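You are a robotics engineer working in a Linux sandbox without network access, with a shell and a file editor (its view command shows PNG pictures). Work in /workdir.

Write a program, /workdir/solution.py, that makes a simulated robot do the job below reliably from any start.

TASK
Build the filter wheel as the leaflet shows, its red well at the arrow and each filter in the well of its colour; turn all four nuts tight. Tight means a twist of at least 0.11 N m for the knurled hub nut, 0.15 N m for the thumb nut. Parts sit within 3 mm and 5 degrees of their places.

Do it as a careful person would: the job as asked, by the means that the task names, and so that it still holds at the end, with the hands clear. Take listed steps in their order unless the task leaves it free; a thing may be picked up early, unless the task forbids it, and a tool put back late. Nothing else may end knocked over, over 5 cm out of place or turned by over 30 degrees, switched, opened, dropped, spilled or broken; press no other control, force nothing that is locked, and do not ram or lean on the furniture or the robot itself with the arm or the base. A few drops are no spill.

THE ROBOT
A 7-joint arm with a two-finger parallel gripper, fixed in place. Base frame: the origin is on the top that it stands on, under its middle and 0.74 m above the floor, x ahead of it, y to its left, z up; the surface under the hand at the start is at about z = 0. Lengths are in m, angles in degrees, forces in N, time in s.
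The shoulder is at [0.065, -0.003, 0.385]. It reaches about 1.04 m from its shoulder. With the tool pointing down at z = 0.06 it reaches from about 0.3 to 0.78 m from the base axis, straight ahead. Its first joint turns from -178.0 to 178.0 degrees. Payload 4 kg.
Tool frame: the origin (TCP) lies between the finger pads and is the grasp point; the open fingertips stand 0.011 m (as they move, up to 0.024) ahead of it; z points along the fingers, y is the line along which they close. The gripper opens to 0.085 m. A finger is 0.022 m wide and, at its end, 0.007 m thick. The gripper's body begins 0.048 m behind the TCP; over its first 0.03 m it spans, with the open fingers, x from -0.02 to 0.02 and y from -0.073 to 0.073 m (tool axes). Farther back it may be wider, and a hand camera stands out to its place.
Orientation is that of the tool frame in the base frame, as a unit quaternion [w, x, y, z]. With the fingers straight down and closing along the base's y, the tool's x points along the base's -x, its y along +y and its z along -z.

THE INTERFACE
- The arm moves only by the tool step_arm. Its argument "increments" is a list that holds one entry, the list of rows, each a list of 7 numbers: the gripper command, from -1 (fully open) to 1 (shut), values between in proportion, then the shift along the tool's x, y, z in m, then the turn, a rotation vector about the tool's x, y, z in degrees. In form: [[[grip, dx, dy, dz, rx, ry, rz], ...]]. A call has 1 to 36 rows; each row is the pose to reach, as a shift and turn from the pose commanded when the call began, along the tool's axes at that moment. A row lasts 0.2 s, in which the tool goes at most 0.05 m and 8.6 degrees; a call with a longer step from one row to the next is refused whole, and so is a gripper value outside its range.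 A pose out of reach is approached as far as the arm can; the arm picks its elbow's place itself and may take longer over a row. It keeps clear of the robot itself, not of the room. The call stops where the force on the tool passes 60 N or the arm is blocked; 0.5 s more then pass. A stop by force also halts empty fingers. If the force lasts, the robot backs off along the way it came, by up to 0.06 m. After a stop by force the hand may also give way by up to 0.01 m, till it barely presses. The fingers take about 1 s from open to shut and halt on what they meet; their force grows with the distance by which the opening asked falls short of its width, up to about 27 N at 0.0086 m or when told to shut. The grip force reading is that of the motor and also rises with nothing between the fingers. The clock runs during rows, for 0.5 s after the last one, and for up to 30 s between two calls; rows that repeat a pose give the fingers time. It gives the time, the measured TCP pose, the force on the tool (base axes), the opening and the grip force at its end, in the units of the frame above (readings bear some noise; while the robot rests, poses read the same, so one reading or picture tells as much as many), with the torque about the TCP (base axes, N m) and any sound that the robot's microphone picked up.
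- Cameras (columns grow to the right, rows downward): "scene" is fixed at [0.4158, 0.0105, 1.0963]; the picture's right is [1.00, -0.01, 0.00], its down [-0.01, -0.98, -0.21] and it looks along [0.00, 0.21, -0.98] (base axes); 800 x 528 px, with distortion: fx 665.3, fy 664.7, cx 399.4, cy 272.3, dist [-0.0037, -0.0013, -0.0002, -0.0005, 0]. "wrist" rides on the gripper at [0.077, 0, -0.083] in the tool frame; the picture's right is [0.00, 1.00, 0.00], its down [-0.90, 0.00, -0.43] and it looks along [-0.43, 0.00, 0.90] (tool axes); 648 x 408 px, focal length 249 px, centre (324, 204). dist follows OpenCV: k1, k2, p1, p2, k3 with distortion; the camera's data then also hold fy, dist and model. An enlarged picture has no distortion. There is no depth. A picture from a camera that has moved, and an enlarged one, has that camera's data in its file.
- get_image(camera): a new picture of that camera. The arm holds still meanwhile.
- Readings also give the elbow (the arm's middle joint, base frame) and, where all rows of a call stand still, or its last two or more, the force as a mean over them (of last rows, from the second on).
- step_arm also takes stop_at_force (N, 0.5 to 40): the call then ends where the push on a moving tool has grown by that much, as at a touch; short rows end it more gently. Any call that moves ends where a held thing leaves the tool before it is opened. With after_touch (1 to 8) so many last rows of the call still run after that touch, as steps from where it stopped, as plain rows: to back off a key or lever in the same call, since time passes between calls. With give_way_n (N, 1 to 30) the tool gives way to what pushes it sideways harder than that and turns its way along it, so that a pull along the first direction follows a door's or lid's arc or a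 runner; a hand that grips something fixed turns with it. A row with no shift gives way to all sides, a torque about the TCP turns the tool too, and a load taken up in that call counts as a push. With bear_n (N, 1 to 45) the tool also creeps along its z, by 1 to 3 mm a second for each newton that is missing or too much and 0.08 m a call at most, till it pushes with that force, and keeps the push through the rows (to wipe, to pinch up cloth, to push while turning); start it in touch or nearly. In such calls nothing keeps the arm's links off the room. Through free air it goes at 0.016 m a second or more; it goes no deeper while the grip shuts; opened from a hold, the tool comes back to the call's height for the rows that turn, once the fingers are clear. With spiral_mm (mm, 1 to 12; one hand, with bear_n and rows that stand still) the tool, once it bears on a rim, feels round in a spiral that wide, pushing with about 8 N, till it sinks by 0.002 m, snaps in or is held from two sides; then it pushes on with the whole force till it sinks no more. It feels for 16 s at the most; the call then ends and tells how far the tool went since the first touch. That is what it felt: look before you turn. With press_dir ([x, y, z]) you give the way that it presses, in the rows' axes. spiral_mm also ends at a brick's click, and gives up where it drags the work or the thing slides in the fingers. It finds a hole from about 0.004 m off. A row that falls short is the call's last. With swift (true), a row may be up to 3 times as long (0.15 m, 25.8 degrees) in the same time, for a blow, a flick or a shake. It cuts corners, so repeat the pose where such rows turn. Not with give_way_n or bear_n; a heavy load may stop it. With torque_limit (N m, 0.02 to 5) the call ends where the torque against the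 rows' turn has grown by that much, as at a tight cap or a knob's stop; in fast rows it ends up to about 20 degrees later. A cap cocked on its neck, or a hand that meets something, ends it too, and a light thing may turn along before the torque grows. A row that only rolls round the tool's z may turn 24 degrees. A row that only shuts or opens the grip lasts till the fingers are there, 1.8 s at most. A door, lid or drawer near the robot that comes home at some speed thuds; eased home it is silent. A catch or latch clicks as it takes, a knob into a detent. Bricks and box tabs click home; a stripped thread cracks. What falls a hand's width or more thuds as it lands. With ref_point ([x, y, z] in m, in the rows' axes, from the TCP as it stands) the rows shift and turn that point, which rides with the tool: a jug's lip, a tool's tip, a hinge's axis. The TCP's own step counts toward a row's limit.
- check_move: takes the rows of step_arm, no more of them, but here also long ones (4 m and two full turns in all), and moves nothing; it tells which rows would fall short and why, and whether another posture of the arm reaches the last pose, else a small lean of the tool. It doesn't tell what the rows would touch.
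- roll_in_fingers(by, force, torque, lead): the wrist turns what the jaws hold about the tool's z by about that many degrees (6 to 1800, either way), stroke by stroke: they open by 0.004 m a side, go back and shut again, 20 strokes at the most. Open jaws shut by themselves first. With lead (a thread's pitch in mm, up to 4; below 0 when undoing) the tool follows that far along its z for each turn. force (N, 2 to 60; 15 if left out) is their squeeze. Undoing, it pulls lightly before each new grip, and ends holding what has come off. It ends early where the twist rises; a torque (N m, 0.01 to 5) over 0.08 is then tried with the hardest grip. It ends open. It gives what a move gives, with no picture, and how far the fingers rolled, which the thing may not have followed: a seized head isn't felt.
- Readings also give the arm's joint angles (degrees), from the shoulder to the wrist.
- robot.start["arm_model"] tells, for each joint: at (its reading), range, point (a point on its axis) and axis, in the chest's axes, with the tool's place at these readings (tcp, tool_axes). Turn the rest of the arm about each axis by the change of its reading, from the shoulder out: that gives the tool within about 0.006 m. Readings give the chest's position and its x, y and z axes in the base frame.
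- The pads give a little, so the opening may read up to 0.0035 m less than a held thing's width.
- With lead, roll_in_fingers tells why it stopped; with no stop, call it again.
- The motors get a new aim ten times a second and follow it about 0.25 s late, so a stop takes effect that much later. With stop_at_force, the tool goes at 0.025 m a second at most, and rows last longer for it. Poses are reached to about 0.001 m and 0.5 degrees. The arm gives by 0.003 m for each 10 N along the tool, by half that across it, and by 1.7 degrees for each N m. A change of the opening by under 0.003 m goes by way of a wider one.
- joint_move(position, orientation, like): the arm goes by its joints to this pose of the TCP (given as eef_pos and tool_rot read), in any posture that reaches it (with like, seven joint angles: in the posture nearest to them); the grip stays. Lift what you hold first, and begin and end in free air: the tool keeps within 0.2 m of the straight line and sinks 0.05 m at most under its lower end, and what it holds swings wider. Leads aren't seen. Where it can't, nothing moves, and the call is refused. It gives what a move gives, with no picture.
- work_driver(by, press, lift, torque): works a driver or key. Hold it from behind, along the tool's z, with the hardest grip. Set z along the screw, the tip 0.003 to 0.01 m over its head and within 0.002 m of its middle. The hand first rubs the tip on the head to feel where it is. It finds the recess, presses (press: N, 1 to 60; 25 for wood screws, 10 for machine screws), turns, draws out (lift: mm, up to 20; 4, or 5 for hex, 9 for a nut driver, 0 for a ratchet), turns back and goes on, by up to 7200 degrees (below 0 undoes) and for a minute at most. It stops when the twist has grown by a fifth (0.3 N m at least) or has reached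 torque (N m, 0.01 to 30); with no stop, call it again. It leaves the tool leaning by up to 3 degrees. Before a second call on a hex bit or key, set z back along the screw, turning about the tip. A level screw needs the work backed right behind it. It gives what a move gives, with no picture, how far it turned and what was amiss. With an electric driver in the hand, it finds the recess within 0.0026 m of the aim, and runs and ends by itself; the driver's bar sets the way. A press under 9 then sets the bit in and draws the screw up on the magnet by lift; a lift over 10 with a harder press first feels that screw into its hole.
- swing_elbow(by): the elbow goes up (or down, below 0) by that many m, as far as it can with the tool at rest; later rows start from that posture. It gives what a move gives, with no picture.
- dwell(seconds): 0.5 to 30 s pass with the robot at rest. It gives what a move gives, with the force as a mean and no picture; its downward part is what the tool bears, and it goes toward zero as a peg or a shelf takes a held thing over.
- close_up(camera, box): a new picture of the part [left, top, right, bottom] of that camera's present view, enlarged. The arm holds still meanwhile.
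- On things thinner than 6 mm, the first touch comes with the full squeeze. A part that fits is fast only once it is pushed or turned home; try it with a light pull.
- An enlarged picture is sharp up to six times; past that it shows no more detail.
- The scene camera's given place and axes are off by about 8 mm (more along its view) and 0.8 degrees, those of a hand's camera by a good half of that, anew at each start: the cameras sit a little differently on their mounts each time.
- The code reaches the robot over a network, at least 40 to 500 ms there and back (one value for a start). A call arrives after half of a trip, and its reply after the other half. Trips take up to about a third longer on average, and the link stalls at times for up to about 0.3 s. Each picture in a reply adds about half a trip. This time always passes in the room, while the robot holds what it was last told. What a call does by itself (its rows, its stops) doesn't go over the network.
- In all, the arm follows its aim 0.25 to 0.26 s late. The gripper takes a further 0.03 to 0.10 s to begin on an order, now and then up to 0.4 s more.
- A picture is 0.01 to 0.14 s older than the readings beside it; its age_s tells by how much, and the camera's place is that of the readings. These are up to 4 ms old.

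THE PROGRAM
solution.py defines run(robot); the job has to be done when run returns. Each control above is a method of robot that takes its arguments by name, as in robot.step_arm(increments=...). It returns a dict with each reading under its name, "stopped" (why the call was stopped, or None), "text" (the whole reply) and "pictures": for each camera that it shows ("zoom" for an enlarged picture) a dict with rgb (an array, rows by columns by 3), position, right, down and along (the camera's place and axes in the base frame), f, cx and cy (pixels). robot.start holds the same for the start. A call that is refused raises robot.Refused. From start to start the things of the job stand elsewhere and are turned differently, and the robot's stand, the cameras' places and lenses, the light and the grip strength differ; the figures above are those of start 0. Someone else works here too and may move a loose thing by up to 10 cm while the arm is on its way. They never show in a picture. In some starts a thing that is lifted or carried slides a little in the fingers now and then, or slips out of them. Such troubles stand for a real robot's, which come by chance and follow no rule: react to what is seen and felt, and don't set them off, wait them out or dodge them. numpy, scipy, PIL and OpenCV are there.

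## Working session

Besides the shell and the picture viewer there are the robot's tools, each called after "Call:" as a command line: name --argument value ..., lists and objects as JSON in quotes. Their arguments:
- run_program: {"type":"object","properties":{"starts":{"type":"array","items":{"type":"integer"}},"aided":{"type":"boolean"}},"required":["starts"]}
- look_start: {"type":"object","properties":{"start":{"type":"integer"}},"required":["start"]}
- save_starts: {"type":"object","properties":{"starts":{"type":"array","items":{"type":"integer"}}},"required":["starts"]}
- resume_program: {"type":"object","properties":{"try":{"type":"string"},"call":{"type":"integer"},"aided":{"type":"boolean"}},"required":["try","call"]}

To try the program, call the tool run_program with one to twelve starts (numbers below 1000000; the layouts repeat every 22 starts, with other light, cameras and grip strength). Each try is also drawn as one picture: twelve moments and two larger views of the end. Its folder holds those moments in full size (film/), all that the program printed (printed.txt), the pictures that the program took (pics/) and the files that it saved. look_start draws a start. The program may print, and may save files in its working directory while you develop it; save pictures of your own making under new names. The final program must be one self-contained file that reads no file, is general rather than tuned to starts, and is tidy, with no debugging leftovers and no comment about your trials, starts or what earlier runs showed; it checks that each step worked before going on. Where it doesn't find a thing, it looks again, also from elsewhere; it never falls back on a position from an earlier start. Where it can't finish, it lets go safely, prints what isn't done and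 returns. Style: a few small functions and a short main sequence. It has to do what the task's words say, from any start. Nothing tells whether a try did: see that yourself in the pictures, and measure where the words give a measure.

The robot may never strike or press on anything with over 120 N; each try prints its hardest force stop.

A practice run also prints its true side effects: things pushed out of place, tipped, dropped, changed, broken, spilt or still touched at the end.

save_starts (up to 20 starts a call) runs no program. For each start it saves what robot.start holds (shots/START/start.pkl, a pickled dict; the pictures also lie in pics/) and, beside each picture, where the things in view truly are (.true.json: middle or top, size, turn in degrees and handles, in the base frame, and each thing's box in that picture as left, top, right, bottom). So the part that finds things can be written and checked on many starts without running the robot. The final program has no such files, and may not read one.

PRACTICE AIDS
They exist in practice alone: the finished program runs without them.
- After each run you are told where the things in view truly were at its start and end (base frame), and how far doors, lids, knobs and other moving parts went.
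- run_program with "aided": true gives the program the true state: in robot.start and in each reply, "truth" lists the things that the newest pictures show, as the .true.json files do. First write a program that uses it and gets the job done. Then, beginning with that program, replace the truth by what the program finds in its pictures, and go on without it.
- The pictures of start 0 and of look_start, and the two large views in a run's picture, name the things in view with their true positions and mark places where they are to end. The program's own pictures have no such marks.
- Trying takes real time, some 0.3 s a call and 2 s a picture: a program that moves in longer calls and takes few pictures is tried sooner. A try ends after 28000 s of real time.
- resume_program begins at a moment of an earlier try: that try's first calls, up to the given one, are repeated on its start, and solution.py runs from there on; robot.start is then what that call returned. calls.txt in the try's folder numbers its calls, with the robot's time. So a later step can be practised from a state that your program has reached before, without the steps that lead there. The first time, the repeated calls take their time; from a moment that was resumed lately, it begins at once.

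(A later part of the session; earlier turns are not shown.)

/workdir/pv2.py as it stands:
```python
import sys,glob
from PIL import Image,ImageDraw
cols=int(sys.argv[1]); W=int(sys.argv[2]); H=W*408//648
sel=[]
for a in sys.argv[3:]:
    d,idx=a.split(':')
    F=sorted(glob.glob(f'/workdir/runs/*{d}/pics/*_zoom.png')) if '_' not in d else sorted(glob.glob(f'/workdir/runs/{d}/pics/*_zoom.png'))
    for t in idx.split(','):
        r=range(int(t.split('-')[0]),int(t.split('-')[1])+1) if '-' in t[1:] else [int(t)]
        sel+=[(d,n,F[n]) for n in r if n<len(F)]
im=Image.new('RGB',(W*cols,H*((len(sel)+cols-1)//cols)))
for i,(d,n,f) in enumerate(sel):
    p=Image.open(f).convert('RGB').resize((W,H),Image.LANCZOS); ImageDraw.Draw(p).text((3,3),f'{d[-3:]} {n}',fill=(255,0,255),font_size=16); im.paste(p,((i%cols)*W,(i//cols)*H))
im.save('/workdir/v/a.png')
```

```bash
cd /workdir && cat runs/021_start228/log.txt | head -60; echo; cat runs/021_start229/log.txt | head -40; echo; cat runs/021_start231/log.txt | head -50
```

```text
[21/14] calibration [-5.838  2.19  -0.212  1.928 -9.045  5.004] [0.452 0.228 2.251] -0.0012 0.9568 5
[25/16]   rest bush [0.652 0.05  0.   ] [(0, 99, 0.93), (90, 28, 0.46)]
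[25/16]   sight bush [-0.395 -0.389  0.     0.   ] 0.5786
[25/16] located bush orange [-0.504  1.722  0.   ] [651.915  49.432   0.   ] 0.8652 lean 0 floor 0.0 TRUE bronze bush [0.653, 0.05, 0.006] tilt 0 yaw -140.0
[28/17]   sight bush [0.339 1.046 0.    0.   ] 0.457
[30/17] picked [0.594 4.774 0.027 0.    0.   ] err [-0.115  0.168 -0.96 ] width 0.0207 to 0.0 0.0 off [ 0.1   0.   26.29] room 52.1804
[31/18]   sight bush [ 0.506 -0.235  0.     0.   ] 0.4103
[34/18] DROP bush [0.654 0.05  0.085] -25.0529
[35/18] >>> bush: TEST DROP 92.5 [0.654 0.05  0.085] 0.0314
[42/21]   rest bush [0.593 0.072 0.   ] [(0, 42, 0.48), (90, 99, 0.94)]
[42/21] NOT THERE Thing(kind='bush', pose=array([  0.647,   0.059, -60.315]), colour='orange', score=1.2, lean=np.float64(0.0), floor=0)
[45/22]   rest bush [0.594 0.072 0.   ] [(0, 63, 0.53), (90, 115, 0.97)]
[45/22]   rest bush [0.703 0.166 0.   ] [(0, 119, 0.48), (90, 114, 0.49)]
[46/23]   rest bush [0.594 0.072 0.   ] [(0, 68, 0.57), (90, 121, 1.02)]
[46/23] located bush orange [-0.    -0.661  0.   ] [593.678  71.649 -77.   ] 0.9714 lean 90 floor 0.0 TRUE bronze bush [0.594, 0.071, 0.01] tilt 90 yaw 13.0
[50/23] picked [  0.54    6.358   0.028 -83.358 -36.   ] err [ 0.178 -0.567  0.705] width 0.0222 to 54.0 0.0 off [-4.885  0.    25.193] room 61.1225
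[54/23] set down [ 0.465  9.073  0.024 31.079 54.   ] True [0.532 0.084 0.006] lift 0.0054
[59/23]   ELBOW -0.1447 -0.0539 None [0.6, 44.2, -14.2, 105.8, 18.8, 32.2, -16.8]
[61/25]   rest bush [0.531 0.084 0.   ] [(0, 97, 0.91), (90, 26, 0.44)]
[61/25]   sight bush [ 0.19  -0.148  0.     0.   ] 0.5117
[61/25] located bush orange [ 1.113 -0.188 40.502] [530.614  84.41    0.   ] 0.8121 lean 0 floor 0.0 TRUE bronze bush [0.531, 0.085, 0.006] tilt 180 yaw -157.0
[64/26]   sight bush [-0.416  0.355  0.     0.   ] 0.4476
[66/26] picked [ 0.478 10.168  0.027  0.     0.   ] err [ 0.386  0.89  -0.16 ] width 0.022 to 0.0 0.0 off [-0.536  0.    27.09 ] room 15.2506
[67/27]   sight bush [-0.622 -0.162  0.     0.   ] 0.4024
[70/28]   base [-0.069  0.144 -0.024] [75.326 69.674]
[71/28]   STOP stopped in row 1: the held thing left the tool; the commanded pose is now the measured one 0.0
[71/28] >>> bush: a move ended short (stopped in row 1: the held thing left the tool; the commanded pose is now the measured one) 183.5 [0.451 0.227 0.148] 0.0
[78/31] NOT THERE Thing(kind='bush', pose=array([ 0.453,  0.227, 19.809]), colour='orange', score=1.2, lean=np.float64(0.0), floor=0)
[78/31] SEARCH [0.426 0.212 0.   ]
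[81/32]   rest bush [0.268 0.302 0.   ] [(0, -31, 0.36), (90, 6, 0.34)]
[81/32]   rest bush [0.228 0.308 0.   ] [(0, -56, 0.1), (90, -26, 0.22)]
[81/32] SEARCH None
[83/33]   rest bush [0.243 0.32  0.   ] [(0, -60, 0.08), (90, 4, 0.38)]
[87/37]   rest bush [0.824 0.125 0.   ] [(0, 109, 0.63), (90, 92, 0.76)]
[90/40]   rest bush [0.762 0.062 0.   ] [(0, 90, 0.58), (90, 73, 0.61)]
[91/41]   rest bush [0.762 0.071 0.   ] [(0, 90, 0.58), (90, 94, 0.75)]
[91/41] SEARCH [0.186 0.272 0.   ]
[94/42] SEARCH [0.007 0.295 0.   ]
[97/43] SEARCH [0.319 0.151 0.   ]
[100/44] SEARCH [ 0.359 -0.025  0.   ]
[103/45] SEARCH [0.198 0.025 0.   ]
[106/46] SEARCH [0.107 0.132 0.   ]
[109/46]   ELBOW 0.1019 0.0749 None [25.4, -15.4, -32.8, 139.3, -10.1, 54.4, 18.9]
[110/47] SEARCH [ 0.608 -0.046  0.   ]
[113/48]   rest bush [0.701 0.169 0.   ] [(0, 222, 0.57), (90, 198, 0.49)]
[113/48] SEARCH [0.583 0.172 0.   ]
[116/49] SEARCH [0.48  0.355 0.   ]
[119/50] SEARCH [0.291 0.499 0.   ]
[122/51]   rest bush [0.262 0.312 0.   ] [(0, -42, 0.12), (90, 22, 0.47)]
[122/51] SEARCH [0.106 0.548 0.   ]
[125/52] SEARCH [0.656 0.503 0.   ]
[128/53] SEARCH [0.766 0.332 0.   ]
[131/54]   rest bush [0.708 0.178 0.   ] [(0, 117, 0.55), (90, 103, 0.52)]
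[131/54]   rest bush [0.831 0.141 0.   ] [(0, 175, 0.6), (90, 159, 0.52)]
[131/54] SEARCH [0.837 0.07  0.   ]
[134/55]   rest bush [0.71  0.174 0.   ] [(0, 113, 0.56), (90, 106, 0.59)]
[134/55]   rest bush [0.704 0.242 0.   ] [(0, 131, 0.55), (90, 125, 0.55)]
[134/55] SEARCH None
[136/56]   rest bush [0.244 0.32  0.   ] [(0, -60, 0.08), (90, 4, 0.39)]
[140/60]   rest bush [0.824 0.126 0.   ] [(0, 109, 0.63), (90, 88, 0.68)]

[21/14] calibration [-0.191  1.572 -2.841  2.298  1.097 -4.516] [0.415 0.23  1.281] -0.0015 0.9143 5
[24/14]   ELBOW -0.1224 -0.0745 None [22.2, 36.5, -21.3, 143.0, 40.0, 18.6, -43.0]
[26/16]   rest bush [0.216 0.119 0.   ] [(0, 123, 0.94), (90, 45, 0.39)]
[26/16]   sight bush [ 0.184 -0.338  0.     0.   ] 0.492
[26/16] located bush orange [0.648 2.156 0.   ] [214.991 118.468   0.   ] 0.7318 lean 0 floor 0.0 TRUE bronze bush [0.215, 0.119, 0.006] tilt 0 yaw -134.0
[29/17]   sight bush [-0.351  0.394  0.     0.   ] 0.3421
[32/17] picked [  0.199  37.392   0.029   0.    -16.   ] err [ 0.914 -0.957  1.156] width 0.0218 to -16.0 0.0 off [ 4.72  -0.    30.385] room 14.653
[36/17] set down [  0.334   4.985   0.032   0.    -16.   ] True [ 0.39   0.029 -0.   ] lift 0.001
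[42/19]   rest bush [0.392 0.029 0.   ] [(0, 100, 0.95), (90, 24, 0.42)]
[42/19]   sight bush [0.148 0.005 0.    0.   ] 0.5383
[42/19] located bush orange [ -0.577  -0.318 -32.426] [391.026  29.805   0.   ] 0.8107 lean 0 floor 0.0 TRUE bronze bush [0.391, 0.03, 0.006] tilt 0 yaw -168.0
[45/20]   sight bush [-0.328 -0.179  0.     0.   ] 0.4684
[47/20] picked [0.332 5.145 0.027 0.    0.   ] err [-0.126 -0.005  0.649] width 0.0217 to 0.0 0.0 off [ 0.037  0.    27.9  ] room 27.6097
[48/21]   sight bush [-0.363 -0.199  0.     0.   ] 0.4108
[51/21] DROP bush [0.392 0.031 0.065] 48.0969
[52/21] >>> bush: TEST DROP 123.0 [0.392 0.031 0.065] 0.0306
[59/24] NOT THERE Thing(kind='bush', pose=array([   0.383,    0.012, -119.964]), colour='orange', score=1.2, lean=np.float64(0.0), floor=0)
[63/26]   rest bush [0.439 0.033 0.   ] [(0, 98, 0.94), (90, 24, 0.42)]
[63/26]   sight bush [ 0.22 -0.06  0.    0.  ] 0.567
[63/26] located bush orange [-0.565  0.341  0.   ] [439.161  32.652   0.   ] 0.8297 lean 0 floor 0.0 TRUE bronze bush [0.439, 0.033, 0.006] tilt 180 yaw 158.0
[66/27]   sight bush [-0.524 -0.243  0.     0.   ] 0.4866
[68/27] picked [0.381 4.922 0.027 0.    0.   ] err [ 0.039 -0.252 -0.351] width 0.0218 to 0.0 0.0 off [-0.014 -0.    26.898] room 53.6307
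[69/28]   sight bush [-0.732 -0.302  0.     0.   ] 0.4592
[72/29]   base [-0.048 -0.003 -0.031] [74.044 64.956]
[73/29]   STOP stopped in row 1: the held thing left the tool; the commanded pose is now the measured one 0.0
[73/29] >>> bush: a move ended short (stopped in row 1: the held thing left the tool; the commanded pose is now the measured one) 167.5 [0.414 0.228 0.152] 0.0
[80/32] NOT THERE Thing(kind='bush', pose=array([ 0.415,  0.228, 28.064]), colour='orange', score=1.2, lean=np.float64(0.0), floor=0)
[80/32] SEARCH [0.388 0.211 0.   ]
[83/33]   rest bush [0.565 0.072 0.   ] [(0, 228, 0.74), (90, 189, 0.56)]
[83/33]   rest bush [0.212 0.29  0.   ] [(0, -32, 0.15), (90, 25, 0.45)]
[83/33]   rest bush [0.249 0.287 0.   ] [(0, -8, 0.48), (90, 22, 0.44)]
[83/33] SEARCH None
[86/35]   rest bush [0.408 0.418 0.   ] [(0, 117, 0.75), (90, 104, 0.66)]
[96/43] NOT THERE Thing(kind='bush', pose=array([0.407, 0.419, 0.   ]), colour=None, score=np.float64(0.7505154501222964), lean=0, floor=0.0)
[96/43] SEARCH [0.172 0.278 0.   ]
[99/44] SEARCH [-0.007  0.292  0.   ]
[102/45] SEARCH [0.312 0.163 0.   ]
[105/46] SEARCH [ 0.36  -0.011  0.   ]
[108/47] SEARCH [0.196 0.031 0.   ]
[111/48] SEARCH [0.101 0.134 0.   ]

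[21/14] calibration [-3.055  4.789  5.317 -0.728 -2.674 16.515] [  0.479  -0.074 -44.042] -0.0014 0.874 5
[25/16]   rest bush [0.307 0.036 0.   ] [(0, 93, 0.89), (90, 21, 0.39)]
[25/16]   sight bush [0.301 0.005 0.    0.   ] 0.5346
[25/16] located bush orange [-0.649 -0.035  0.   ] [306.477  36.582   0.   ] 0.7714 lean 0 floor 0.0 TRUE bronze bush [0.307, 0.037, 0.006] tilt 0 yaw -136.0
[28/17]   sight bush [-0.021  0.385  0.     0.   ] 0.5262
[31/17] picked [ 0.251  8.442  0.029  0.    -8.   ] err [ 0.984  0.845 -0.164] width 0.0208 to -8.0 0.0 off [ 1.042  0.    28.518] room 23.9149
[35/17] set down [ 0.333  6.006  0.029  0.    -8.   ] True [ 0.389  0.035 -0.   ] lift 0.001
[41/19]   rest bush [0.389 0.035 0.   ] [(0, 107, 1.0), (90, 22, 0.42)]
[41/19]   sight bush [-0.101 -0.038  0.     0.   ] 0.6608
[41/19] located bush orange [ 0.084  0.349 -2.864] [388.429  34.687   0.   ] 0.8856 lean 0 floor 0.0 TRUE bronze bush [0.389, 0.035, 0.006] tilt 0 yaw -139.0
[44/20]   sight bush [ 0.182 -0.104  0.     0.   ] 0.5113
[46/20] picked [0.33  6.029 0.027 0.    0.   ] err [ 0.971 -0.087  0.231] width 0.0207 to 0.0 0.0 off [-0.959 -0.    27.482] room 12.7782
[47/21]   sight bush [-0.293  0.043  0.     0.   ] 0.5314
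[50/21] DROP bush [0.386 0.034 0.086] -25.1652
[51/21] >>> bush: TEST DROP 142.3 [0.386 0.034 0.086] 0.0311
[58/24]   rest bush [0.392 0.073 0.   ] [(0, -34, 0.29), (90, 10, 0.41)]
[58/24]   rest bush [0.368 0.099 0.   ] [(0, -51, 0.11), (90, 11, 0.43)]
[58/24]   rest bush [0.383 0.113 0.   ] [(0, -60, 0.05), (90, -29, 0.17)]
[58/24] NOT THERE Thing(kind='bush', pose=array([  0.394,   0.024, 120.086]), colour='orange', score=1.2, lean=np.float64(0.0), floor=0)
[58/24] SEARCH [0.364 0.039 0.   ]
[61/25] SEARCH None
[66/29]   rest bush [0.374 0.111 0.   ] [(0, -54, 0.09), (90, 12, 0.43)]
[75/36]   rest bush [0.42  0.003 0.   ] [(0, 44, 0.55), (90, 15, 0.44)]
[75/36]   sight bush [1.42  0.991 0.    0.   ] 0.3319
[75/36] located bush orange [4.153 4.575 0.   ] [420.764   3.314   0.   ] 0.6944 lean 0 floor 0.0 TRUE bronze bush [0.424, 0.003, 0.022] tilt 180 yaw 148.0
[75/36] >>> bush: the arm finds no way to get there 220.5 [0.393 0.008 0.113] 0.0845
[81/40]   rest bush [0.421 0.003 0.   ] [(0, 46, 0.57), (90, 12, 0.42)]
[81/40]   sight bush [ 0.131 -0.054  0.     0.   ] 0.5089
[81/40] located bush orange [0.07  0.453 0.   ] [420.694   2.861   0.   ] 0.6851 lean 0 floor 0.0 TRUE bronze bush [0.424, 0.003, 0.022] tilt 180 yaw 148.0
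[81/40] >>> bush: the arm finds no way to get there 237.0 [0.389 0.003 0.114] 0.0845
[87/44]   rest bush [0.421 0.003 0.   ] [(0, 48, 0.58), (90, 13, 0.43)]
[87/44]   sight bush [0.689 0.03  0.    0.   ] 0.3105
[87/44] located bush orange [-0.861 -0.037  0.   ] [421.555   2.898   0.   ] 0.7152 lean 0 floor 0.0 TRUE bronze bush [0.424, 0.003, 0.022] tilt 180 yaw 148.0
[87/44] >>> bush: the arm finds no way to get there 251.2 [0.388 0.002 0.114] 0.0845
[93/48]   rest bush [0.421 0.003 0.   ] [(0, 46, 0.57), (90, 12, 0.42)]
[93/48]   sight bush [0.088 0.004 0.    0.   ] 0.4968
[93/48] located bush orange [ 0.635 -0.005  0.   ] [420.919   2.903   0.   ] 0.6992 lean 0 floor 0.0 TRUE bronze bush [0.424, 0.003, 0.022] tilt 180 yaw 148.0
[93/48] >>> bush: the arm finds no way to get there 266.9 [0.39  0.003 0.114] 0.0845
[99/52]   rest bush [0.421 0.003 0.   ] [(0, 47, 0.58), (90, 12, 0.42)]
[99/52]   sight bush [0.705 0.08  0.    0.   ] 0.3094
[99/52] located bush orange [-0.8   -0.387  0.   ] [421.719   3.29    0.   ] 0.7056 lean 0 floor 0.0 TRUE bronze bush [0.424, 0.003, 0.022] tilt 180 yaw 148.0
[99/52] >>> bush: the arm finds no way to get there 282.0 [0.388 0.003 0.114] 0.0845
[105/56]   rest bush [0.421 0.003 0.   ] [(0, 44, 0.55), (90, 12, 0.42)]
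[105/56]   sight bush [0.715 0.133 0.    0.   ] 0.3137
[105/56] located bush orange [0.071 0.26  0.   ] [421.648   3.029   0.   ] 0.7018 lean 0 floor 0.0 TRUE bronze bush [0.424, 0.003, 0.022] tilt 180 yaw 148.0
[105/56] >>> bush: the arm finds no way to get there 297.8 [0.39  0.003 0.114] 0.0845
[111/60]   rest bush [0.421 0.003 0.   ] [(0, 45, 0.56), (90, 12, 0.42)]
[111/60]   sight bush [0.603 1.112 0.    0.   ] 0.5015
[111/60] located bush orange [0.671 0.083 0.   ] [420.977   2.947   0.   ] 0.7083 lean 0 floor 0.0 TRUE bronze bush [0.424, 0.003, 0.022] tilt 180 yaw 148.0
[111/60] >>> bush: the arm finds no way to get there 314.0 [0.389 0.003 0.114] 0.0845
```

```bash
cd /workdir && python3 pv2.py 3 640 021_start220:86,92,102,87,93,103,88,94,104
```

```text
(no output)
```

View /workdir/v/a.png

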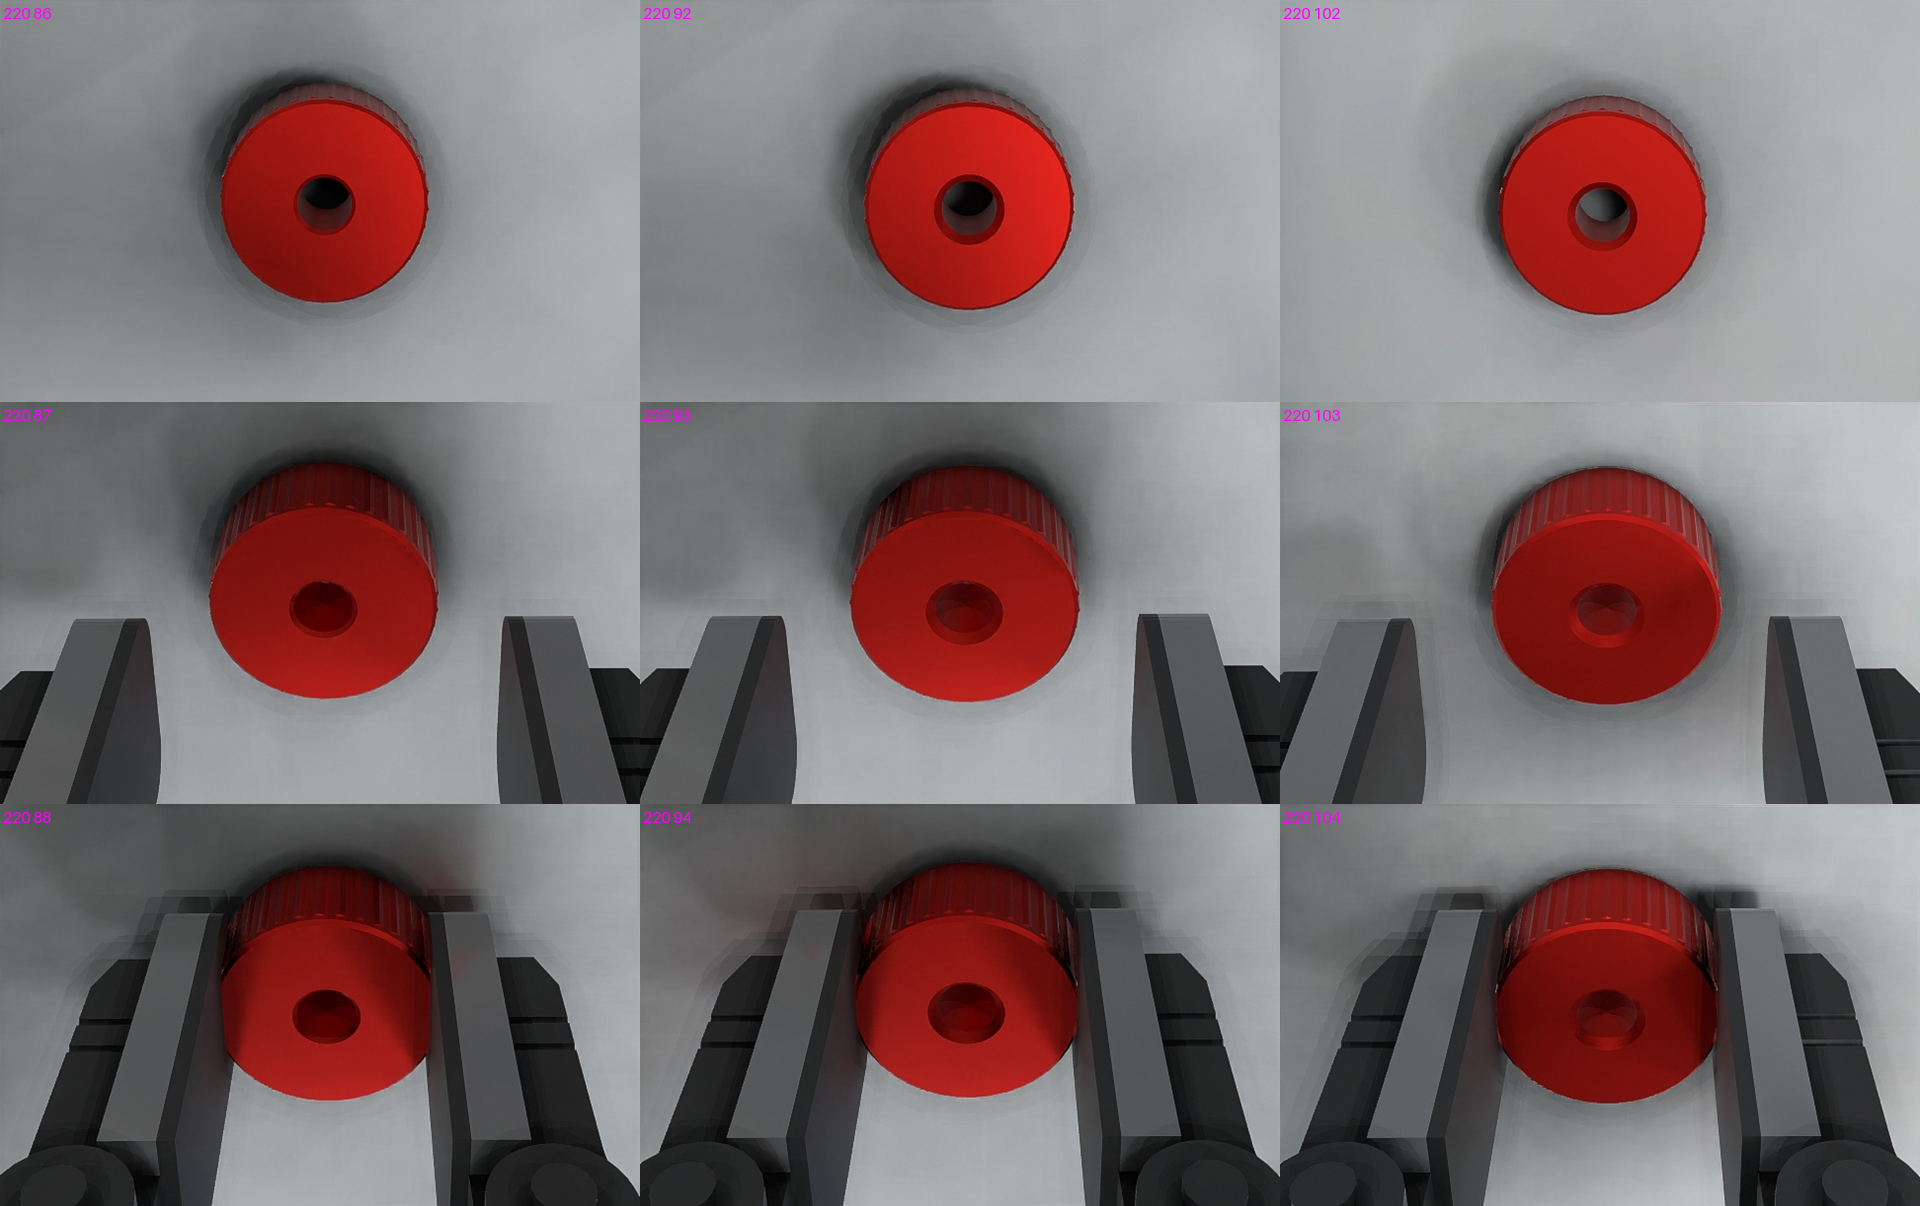

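```bash
cd /workdir && grep -H "located.*tilt 1[78]" runs/02*/log.txt runs/017*/log.txt | sed 's/\[[^]]*\] \[[^]]*\] 0.[0-9]* lean/lean/' | cut -c1-200 | grep -v "231\|220" | head -60
```

```text
runs/021_start221/log.txt:[205/74] located cell purple lean 0 floor 0.0 TRUE filter cell [0.625, -0.26, 0.008] tilt 180 yaw -28.0
runs/021_start221/log.txt:[443/141] located spacer white lean 0 floor 0.0 TRUE spacer sleeve [0.399, -0.145, 0.019] tilt 180 yaw -144.0
runs/021_start221/log.txt:[529/165] located thumb nut yellow lean 0 floor 0.0 TRUE spacer sleeve [0.504, -0.168, 0.035] tilt 180 yaw 78.0
runs/021_start221/log.txt:[544/168] located thumb nut yellow lean 0 floor 0.0 TRUE spacer sleeve [0.504, -0.168, 0.035] tilt 180 yaw 78.0
runs/021_start221/log.txt:[570/175] located thumb nut yellow lean 0 floor 0.0 TRUE spacer sleeve [0.504, -0.168, 0.035] tilt 180 yaw 78.0
runs/021_start222/log.txt:[125/46] located cell green lean 0 floor 0.0 TRUE filter cell [0.475, -0.323, 0.008] tilt 180 yaw -167.0
runs/021_start222/log.txt:[442/138] located spacer white lean 0 floor 0.0 TRUE spacer sleeve [0.371, -0.111, 0.019] tilt 180 yaw 108.0
runs/021_start222/log.txt:[500/154] located spacer white lean 0 floor 0.0 TRUE spacer sleeve [0.371, -0.11, 0.019] tilt 180 yaw -162.0
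runs/021_start228/log.txt:[61/25] located bush orange lean 0 floor 0.0 TRUE bronze bush [0.531, 0.085, 0.006] tilt 180 yaw -157.0
runs/021_start229/log.txt:[63/26] located bush orange lean 0 floor 0.0 TRUE bronze bush [0.439, 0.033, 0.006] tilt 180 yaw 158.0
runs/021_start230/log.txt:[501/149] located spacer white lean 0 floor 0.0 TRUE spacer sleeve [0.484, 0.021, 0.019] tilt 180 yaw 71.0
runs/021_start230/log.txt:[524/157] located spacer white lean 0 floor 0.0 TRUE spacer sleeve [0.594, -0.087, 0.019] tilt 180 yaw 59.0
runs/021_start230/log.txt:[646/192] located thumb nut yellow lean 0 floor 0.0 TRUE spacer sleeve [0.527, -0.135, 0.035] tilt 180 yaw 74.0
runs/021_start230/log.txt:[661/195] located thumb nut yellow lean 0 floor 0.0 TRUE spacer sleeve [0.527, -0.135, 0.035] tilt 180 yaw 74.0
runs/017_start200/log.txt:[81/30] located cell white lean 0 floor 0.0 TRUE filter cell [0.413, -0.238, 0.008] tilt 180 yaw 9.0
runs/017_start201/log.txt:[56/22] located cell white lean 0 floor 0.0 TRUE filter cell [0.403, 0.108, 0.008] tilt 180 yaw 180.0
runs/017_start201/log.txt:[175/51] located cell yellow lean 0 floor 0.0 TRUE filter cell [0.722, 0.114, 0.008] tilt 180 yaw -72.0
runs/017_start203/log.txt:[45/21] located cell green lean 0 floor 0.0 TRUE filter cell [0.484, 0.311, 0.008] tilt 180 yaw -178.0
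runs/017_start203/log.txt:[119/35] located hub nut red lean 0 floor 0.0 TRUE knurled hub nut [0.226, 0.444, 0.006] tilt 180 yaw 17.0
runs/017_start203/log.txt:[204/55] located thumb nut yellow lean 0 floor 0.0 TRUE filter cell [0.49, 0.279, 0.008] tilt 180 yaw 129.0
runs/017_start204/log.txt:[122/58] located cell white lean 0 floor 0.0 TRUE filter cell [0.278, 0.502, 0.008] tilt 180 yaw 120.0
runs/017_start204/log.txt:[128/62] located cell white lean 0 floor 0.0 TRUE filter cell [0.278, 0.502, 0.008] tilt 180 yaw 120.0
runs/017_start204/log.txt:[144/66] located cell white lean 0 floor 0.0 TRUE filter cell [0.303, 0.45, 0.008] tilt 180 yaw 95.0
runs/017_start204/log.txt:[253/93] located thumb nut yellow lean 180 floor 0.0 TRUE thumb nut [0.708, 0.203, 0.007] tilt 180 yaw -122.0
runs/017_start205/log.txt:[121/39] located bush orange lean 0 floor 0.0 TRUE bronze bush [0.382, 0.115, 0.006] tilt 180 yaw -35.0
runs/017_start207/log.txt:[60/25] located bush orange lean 0 floor 0.0 TRUE bronze bush [0.517, -0.034, 0.006] tilt 180 yaw -151.0
runs/017_start207/log.txt:[191/54] located spacer white lean 0 floor 0.0 TRUE spacer sleeve [0.576, 0.158, 0.019] tilt 180 yaw -35.0
runs/017_start208/log.txt:[343/111] located thumb nut yellow lean 180 floor 0.0 TRUE thumb nut [0.473, -0.411, 0.007] tilt 180 yaw 110.0
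runs/017_start211/log.txt:[117/39] located cell blue lean 0 floor 0.0 TRUE filter cell [0.66, 0.191, 0.008] tilt 180 yaw -71.0
runs/017_start211/log.txt:[153/48] located bush orange lean 0 floor 0.0 TRUE bronze bush [0.443, 0.054, 0.006] tilt 180 yaw -60.0
runs/017_start211/log.txt:[193/59] located thumb nut yellow lean 0 floor 0.0 TRUE bronze bush [0.445, 0.063, 0.006] tilt 180 yaw -61.0
runs/017_start212/log.txt:[97/33] located spacer white lean 0 floor 0.0 TRUE spacer sleeve [0.305, 0.22, 0.019] tilt 180 yaw -57.0
runs/017_start212/log.txt:[133/42] located cell white lean 0 floor 0.0 TRUE filter cell [0.473, 0.047, 0.008] tilt 180 yaw 129.0
runs/017_start212/log.txt:[170/51] located bush orange lean 0 floor 0.0 TRUE bronze bush [0.632, 0.154, 0.006] tilt 180 yaw -100.0
runs/017_start212/log.txt:[188/55] located thumb nut yellow lean 0 floor 0.0 TRUE bronze bush [0.603, 0.178, 0.006] tilt 180 yaw -147.0
```

```bash
cd /workdir && grep -H "located cell purple" runs/021_start221/log.txt | cut -c1-60;  grep -H "located cell green" runs/021_start222/log.txt | cut -c1-60; grep -H "located spacer" runs/021_start221/log.txt | cut -c1-50; python3 pv2.py 4 480 021_start228:16,17,25,26 021_start221:67,68,74,75 021_start222:23,24,46,47 021_start221:127,128,141,142
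```

```text
runs/021_start221/log.txt:[170/64] located cell purple [1.66
runs/021_start221/log.txt:[185/67] located cell purple [0.06
runs/021_start221/log.txt:[205/74] located cell purple [-0.1
runs/021_start222/log.txt:[89/33] located cell green [0.5   
runs/021_start222/log.txt:[103/39] located cell green [ 0.34
runs/021_start222/log.txt:[125/46] located cell green [-1.16
runs/021_start221/log.txt:[307/104] located spacer
runs/021_start221/log.txt:[325/110] located spacer
runs/021_start221/log.txt:[341/112] located spacer
runs/021_start221/log.txt:[357/114] located spacer
runs/021_start221/log.txt:[379/121] located spacer
runs/021_start221/log.txt:[405/129] located spacer
runs/021_start221/log.txt:[426/136] located spacer
runs/021_start221/log.txt:[443/141] located spacer
```

View /workdir/v/a.png

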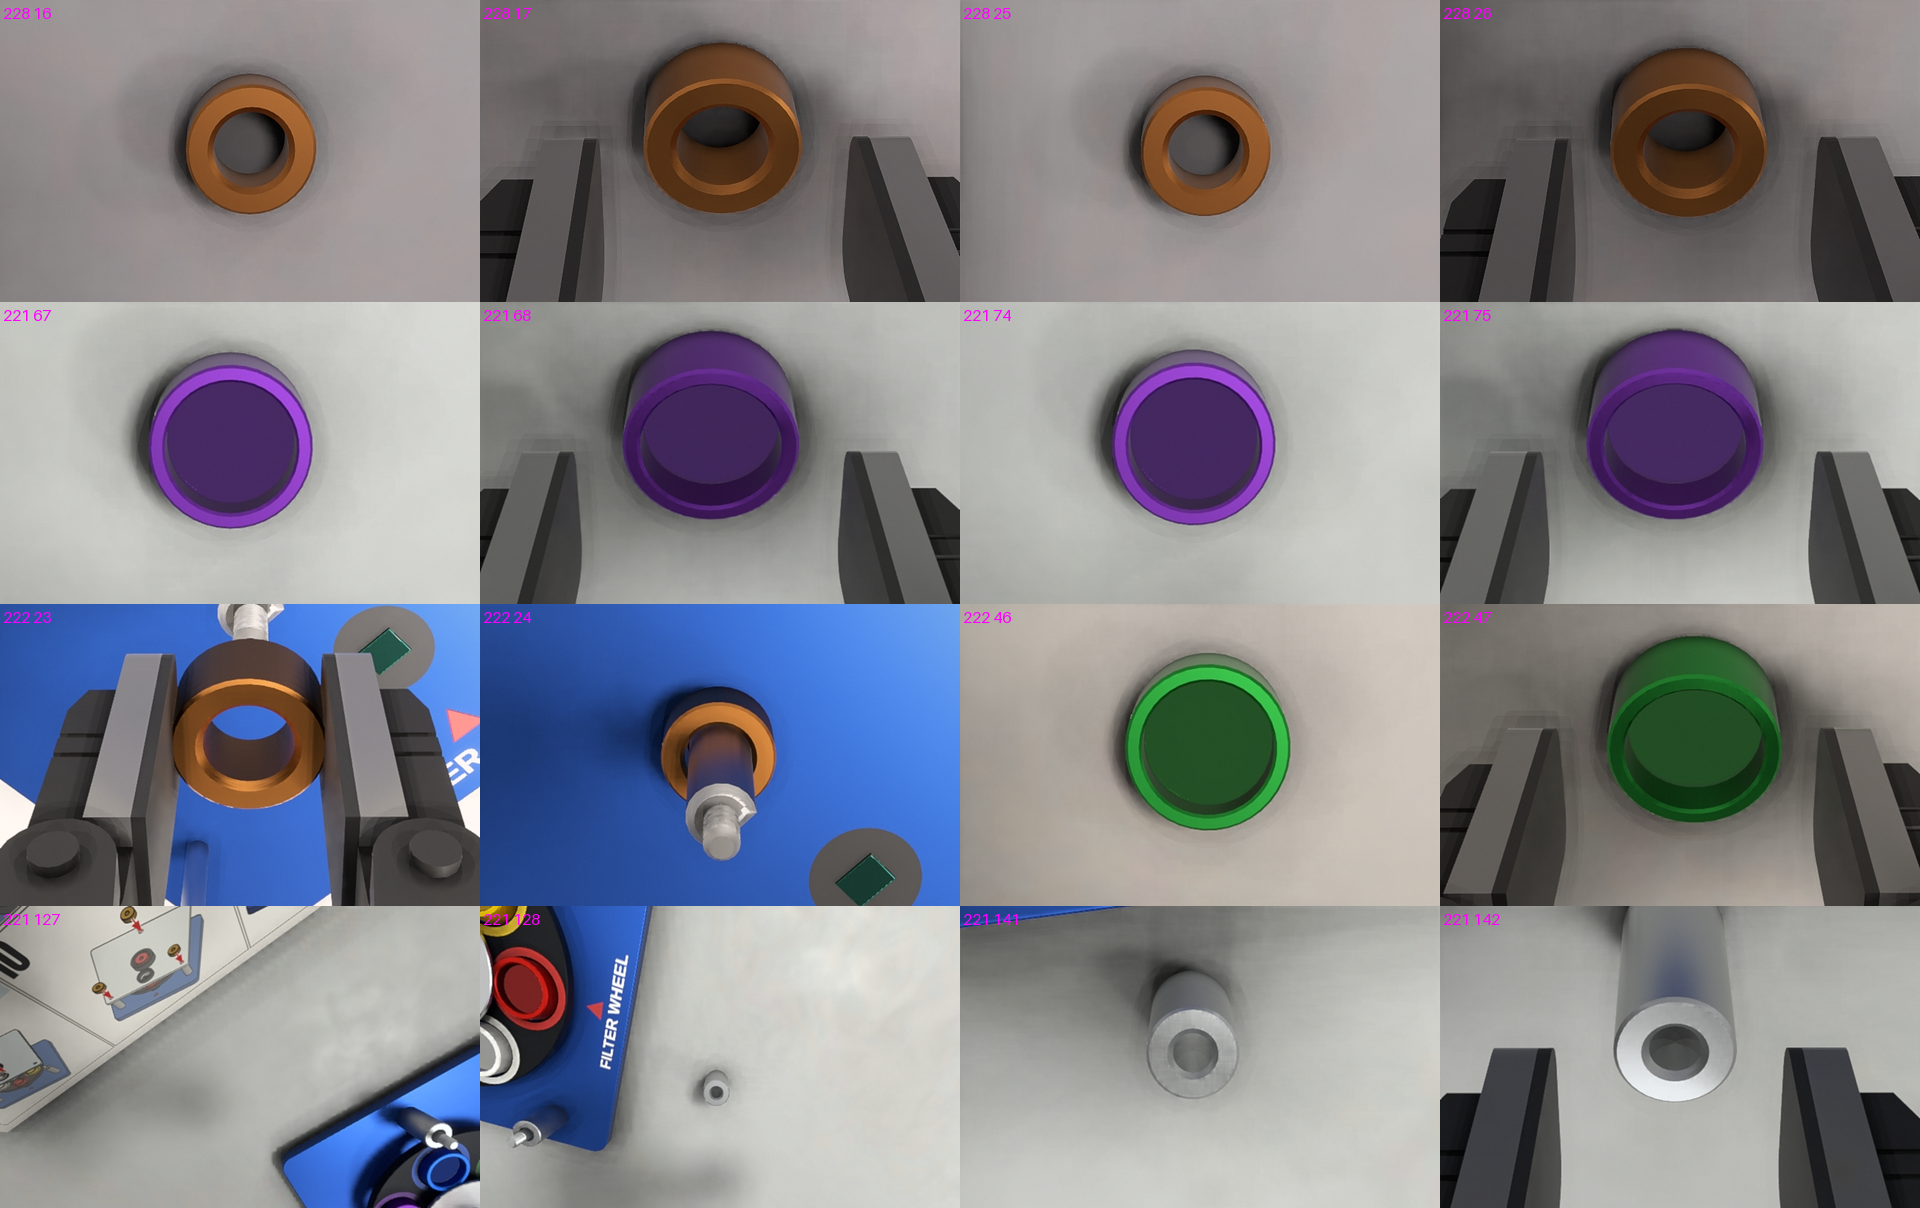

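```bash
cd /workdir && python3 pv2.py 3 640 021_start221:104,105,106,141,142,143 021_start222:138,139,140
```

```text
(no output)
```

View /workdir/v/a.png

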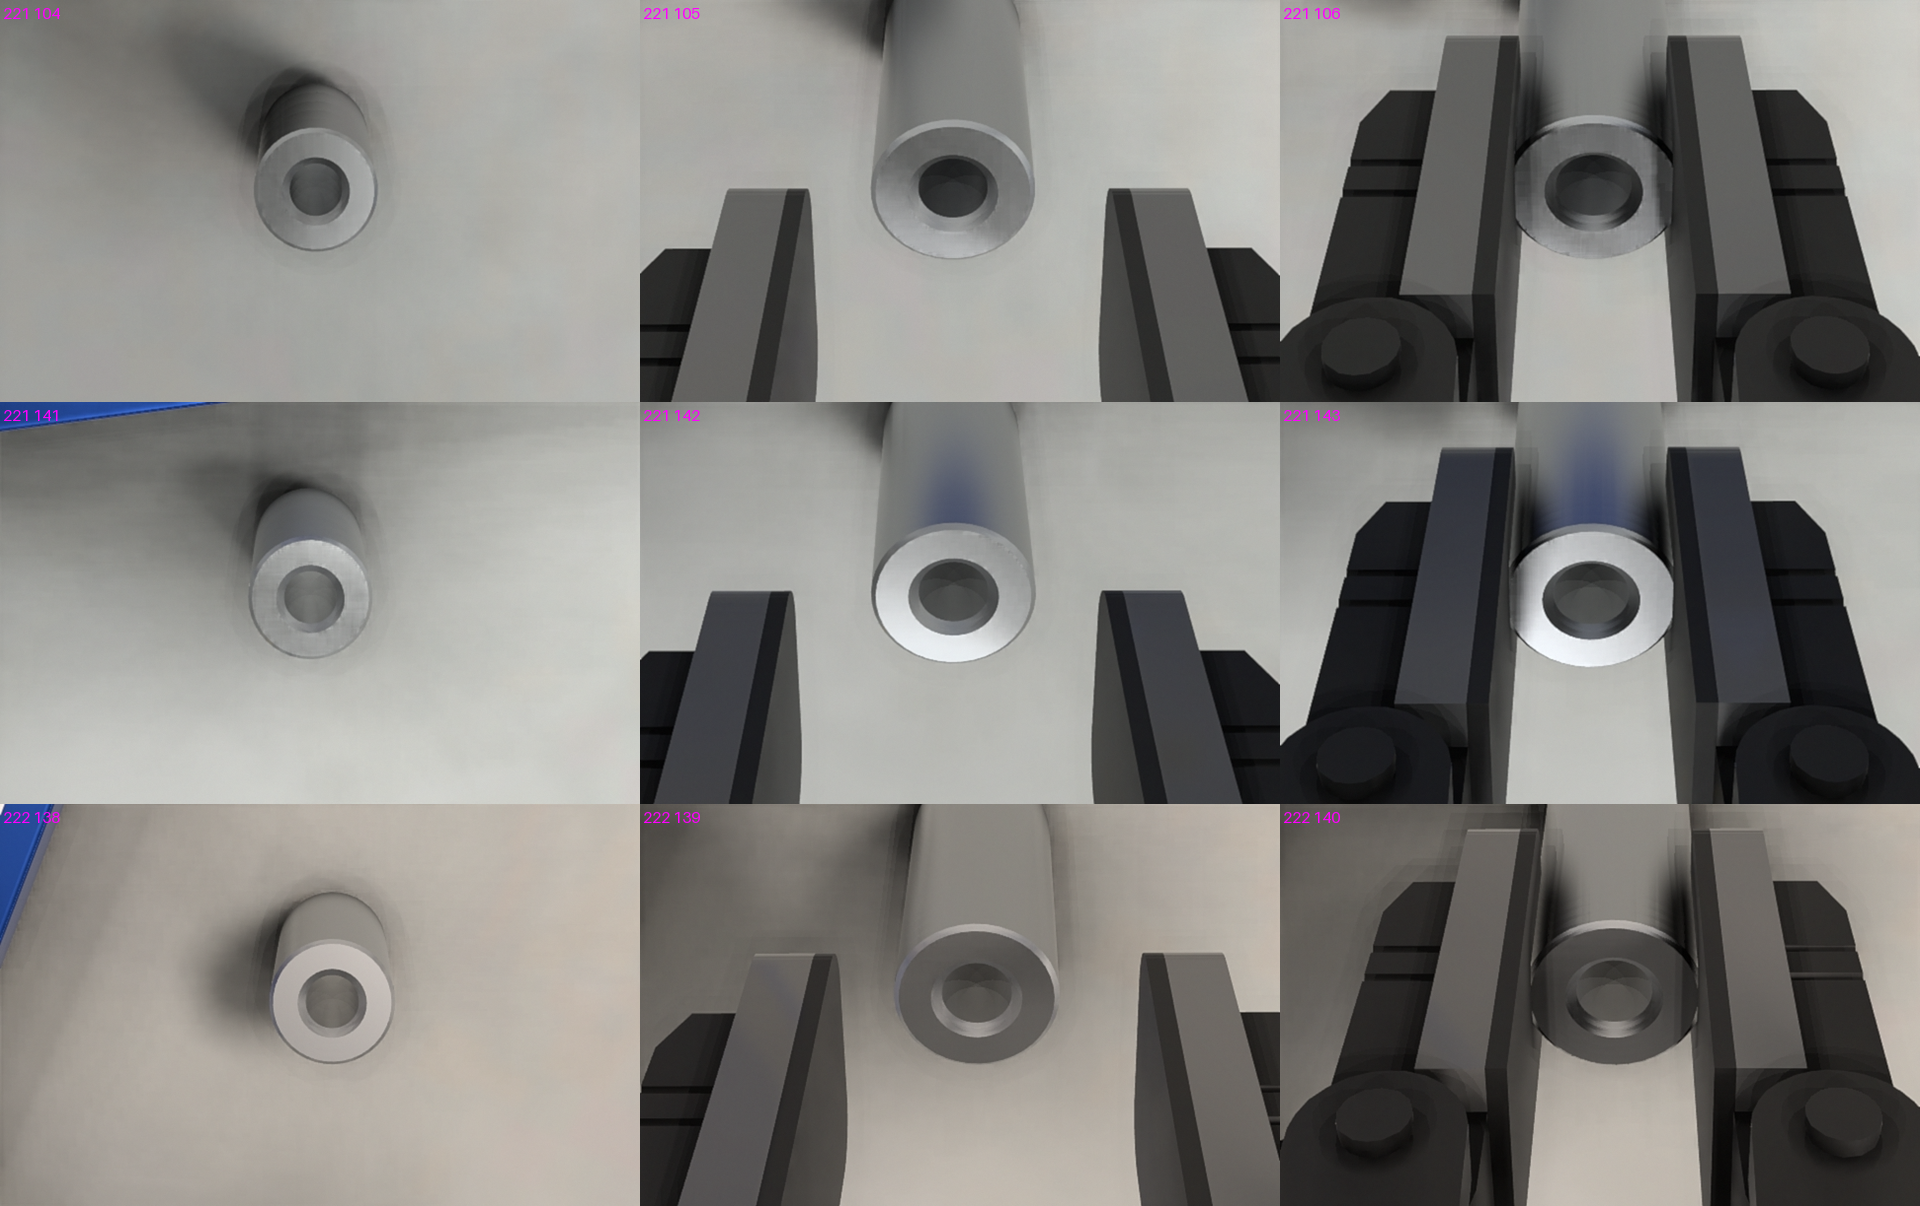

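```bash
cd /workdir && grep -H ">>>" runs/01[0-9]*/log.txt runs/02*/log.txt | grep -i "left the tool\|slid\|slipped" | sed 's/runs.//; s/.log.txt//; s/; the commanded pose is now the measured one//; s/a move ended short//' | cut -c1-170
```

```text
011_start0:>>> spacer: it slid in the fingers 654.7 [0.278 0.238 0.124] 0.0157
011_start0:>>> spacer: it slid in the fingers 681.1 [0.276 0.236 0.121] 0.0153
011_start0:>>> spacer: it slid in the fingers 708.2 [0.276 0.236 0.123] 0.0156
011_start0:>>> spacer: it slid in the fingers 735.5 [0.276 0.235 0.122] 0.0157
011_start0:>>> spacer: it slid in the fingers 763.1 [0.276 0.234 0.124] 0.016
011_start0:>>> spacer: it slid in the fingers 833.0 [0.426 0.234 0.122] 0.015
011_start0:>>> spacer: it slid in the fingers 862.1 [0.426 0.235 0.123] 0.0148
011_start0:>>> cover: it slid in the fingers 927.7 [0.351 0.29  0.108] 0.0426
011_start0:>>> cover: it slid in the fingers 955.2 [0.35  0.29  0.108] 0.0425
011_start0:>>> cover: it slid in the fingers 983.4 [0.35  0.29  0.109] 0.042
011_start0:>>> cover: it slid in the fingers 1011.1 [0.35  0.29  0.108] 0.0415
011_start13:>>> bush: it slid in the fingers 63.5 [0.399 0.3   0.104] 0.0214
011_start13:>>> spacer: it slid in the fingers 660.5 [0.396 0.378 0.125] 0.0147
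011_start13:>>> spacer: it slid in the fingers 688.6 [0.398 0.378 0.123] 0.0159
011_start13:>>> spacer: it slid in the fingers 750.7 [0.328 0.244 0.122] 0.0159
011_start13:>>> spacer: it slid in the fingers 780.9 [0.327 0.244 0.121] 0.0155
011_start13:>>> spacer: it slid in the fingers 844.2 [0.475 0.246 0.123] 0.0161
011_start13:>>> cover: it slid in the fingers 914.0 [0.399 0.301 0.107] 0.0413
011_start13:>>> cover: it slid in the fingers 944.9 [0.399 0.299 0.109] 0.0409
011_start15:>>> spacer: it slid in the fingers 773.7 [0.471 0.066 0.122] 0.0149
011_start15:>>> spacer: it slid in the fingers 905.8 [ 0.441 -0.086  0.124] 0.015
011_start15:>>> spacer: it slid in the fingers 935.2 [ 0.441 -0.087  0.123] 0.0148
011_start15:>>> spacer: it slid in the fingers 963.7 [ 0.441 -0.085  0.123] 0.0147
011_start15:>>> spacer: it slid in the fingers 991.3 [ 0.441 -0.084  0.121] 0.0149
011_start15:>>> spacer: it slid in the fingers 1019.8 [ 0.441 -0.087  0.123] 0.0149
011_start15:>>> cover: it slid in the fingers 1081.2 [0.419 0.007 0.108] 0.0426
016_start102:[96/37] >>> green cell:  (stopped in row 1: the held thing left the tool) 175.9 [0.642 0.241 0.09 ] 0.0
016_start102:[137/52] >>> yellow cell: it slid in the fingers 230.9 [0.487 0.284 0.119] 0.0274
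016_start102:[427/141] >>> thumb nut:  (stopped in row 1: the held thing left the tool) 845.0 [0.65  0.04  0.087] 0.0002
016_start102:[463/152] >>> thumb nut:  (stopped in row 1: the held thing left the tool) 895.3 [0.629 0.393 0.087] 0.0
016_start102:[512/168] >>> thumb nut: it slid in the fingers 1133.3 [0.374 0.252 0.114] 0.0213
016_start102:[685/222] >>> thumb nut:  (stopped in row 1: the held thing left the tool) 1386.6 [0.287 0.241 0.089] 0.0
016_start103:[88/40] >>> wheel:  (stopped in row 1: the held thing left the tool) 159.9 [0.267 0.259 0.095] 0.0
016_start103:[189/74] >>> white cell:  (stopped in row 2: the held thing left the tool) 304.6 [ 0.466 -0.281  0.095] 0.0
016_start105:[457/162] >>> thumb nut:  (stopped in row 1: the held thing left the tool) 812.5 [0.767 0.291 0.088] 0.0
016_start105:[477/169] >>> thumb nut:  (stopped in row 1: the held thing left the tool) 830.8 [0.724 0.159 0.089] 0.0
016_start105:[497/176] >>> thumb nut:  (stopped in row 2: the held thing left the tool) 848.6 [0.652 0.117 0.09 ] 0.0
016_start107:[373/124] >>> thumb nut:  (stopped in row 1: the held thing left the tool) 718.8 [0.85  0.201 0.091] 0.0001
016_start107:[420/139] >>> thumb nut: it slid in the fingers 772.7 [0.386 0.393 0.115] 0.0213
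016_start108:[146/56] >>> white cell: it slid in the fingers 223.1 [0.41  0.268 0.119] 0.0277
016_start108:[210/76] >>> blue cell: stopped in row 2: the held thing left the tool 302.5 [0.684 0.271 0.042] 0.0
016_start108:[493/157] >>> thumb nut:  (stopped in row 1: the held thing left the tool) 1182.2 [0.78  0.169 0.091] 0.0003
016_start108:[532/170] >>> thumb nut: it slid in the fingers 1223.0 [0.526 0.234 0.117] 0.0227
016_start109:[36/18] >>> bush:  (stopped in row 6: the held thing left the tool) 86.1 [0.416 0.078 0.044] 0.0001
016_start109:[159/57] >>> red cell:  (stopped in row 8: the held thing left the tool) 268.3 [0.532 0.219 0.152] 0.0001
016_start109:[216/79] >>> white cell: it slid in the fingers 350.7 [0.412 0.218 0.12 ] 0.0273
016_start109:[500/164] >>> thumb nut:  (stopped in row 1: the held thing left the tool) 1150.5 [0.661 0.341 0.089] 0.0003
016_start109:[549/180] >>> thumb nut: it slid in the fingers 1387.1 [0.525 0.183 0.118] 0.0222
016_start109:[607/198] >>> thumb nut: it slid in the fingers 1466.4 [0.525 0.183 0.117] 0.0213
016_start109:[712/237] >>> thumb nut: it slid in the fingers 1603.0 [0.525 0.183 0.116] 0.0228
016_start109:[736/245] >>> thumb nut: it slid in the fingers 1635.6 [0.527 0.183 0.116] 0.0213
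016_start114:[145/56] >>> white cell: it slid in the fingers 226.9 [0.413 0.268 0.121] 0.0273
016_start114:[425/141] >>> thumb nut: stopped in row 1: the held thing left the tool 782.0 [0.618 0.217 0.046] 0.0001
016_start114:[553/178] >>> thumb nut: it slid in the fingers 1303.6 [0.523 0.235 0.116] 0.0214
016_start114:[658/211] >>> thumb nut: it slid in the fingers 1429.8 [0.526 0.234 0.116] 0.021
016_start114:[692/224] >>> thumb nut: it slid in the fingers 1467.3 [0.525 0.235 0.116] 0.0208
016_start114:[730/238] >>> thumb nut: it slid in the fingers 1510.1 [0.525 0.235 0.114] 0.0227
017_start202:[258/89] >>> thumb nut:  (stopped in row 1: the held thing left the tool) 458.9 [0.774 0.241 0.088] 0.0001
017_start208:[114/36] >>> white cell:  (stopped in row 7: the held thing left the tool) 248.7 [ 0.609 -0.019  0.077] 0.0
017_start208:[263/90] >>> thumb nut: stopped in row 1: the held thing left the tool 574.3 [ 0.6   -0.253  0.049] 0.0
021_start221:[193/69] >>> purple cell:  (stopped in row 1: the held thing left the tool) 430.3 [ 0.572 -0.25   0.092] 0.0
021_start221:[431/136] >>> spacer:  (stopped in row 3: the held thing left the tool) 1121.8 [ 0.368 -0.177  0.086] 0.0
021_start228:[71/28] >>> bush:  (stopped in row 1: the held thing left the tool) 183.5 [0.451 0.227 0.148] 0.0
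021_start229:[73/29] >>> bush:  (stopped in row 1: the held thing left the tool) 167.5 [0.414 0.228 0.152] 0.0
021_start230:[512/153] >>> spacer: it slid in the fingers 1066.5 [ 0.527 -0.131  0.133] 0.0148
```

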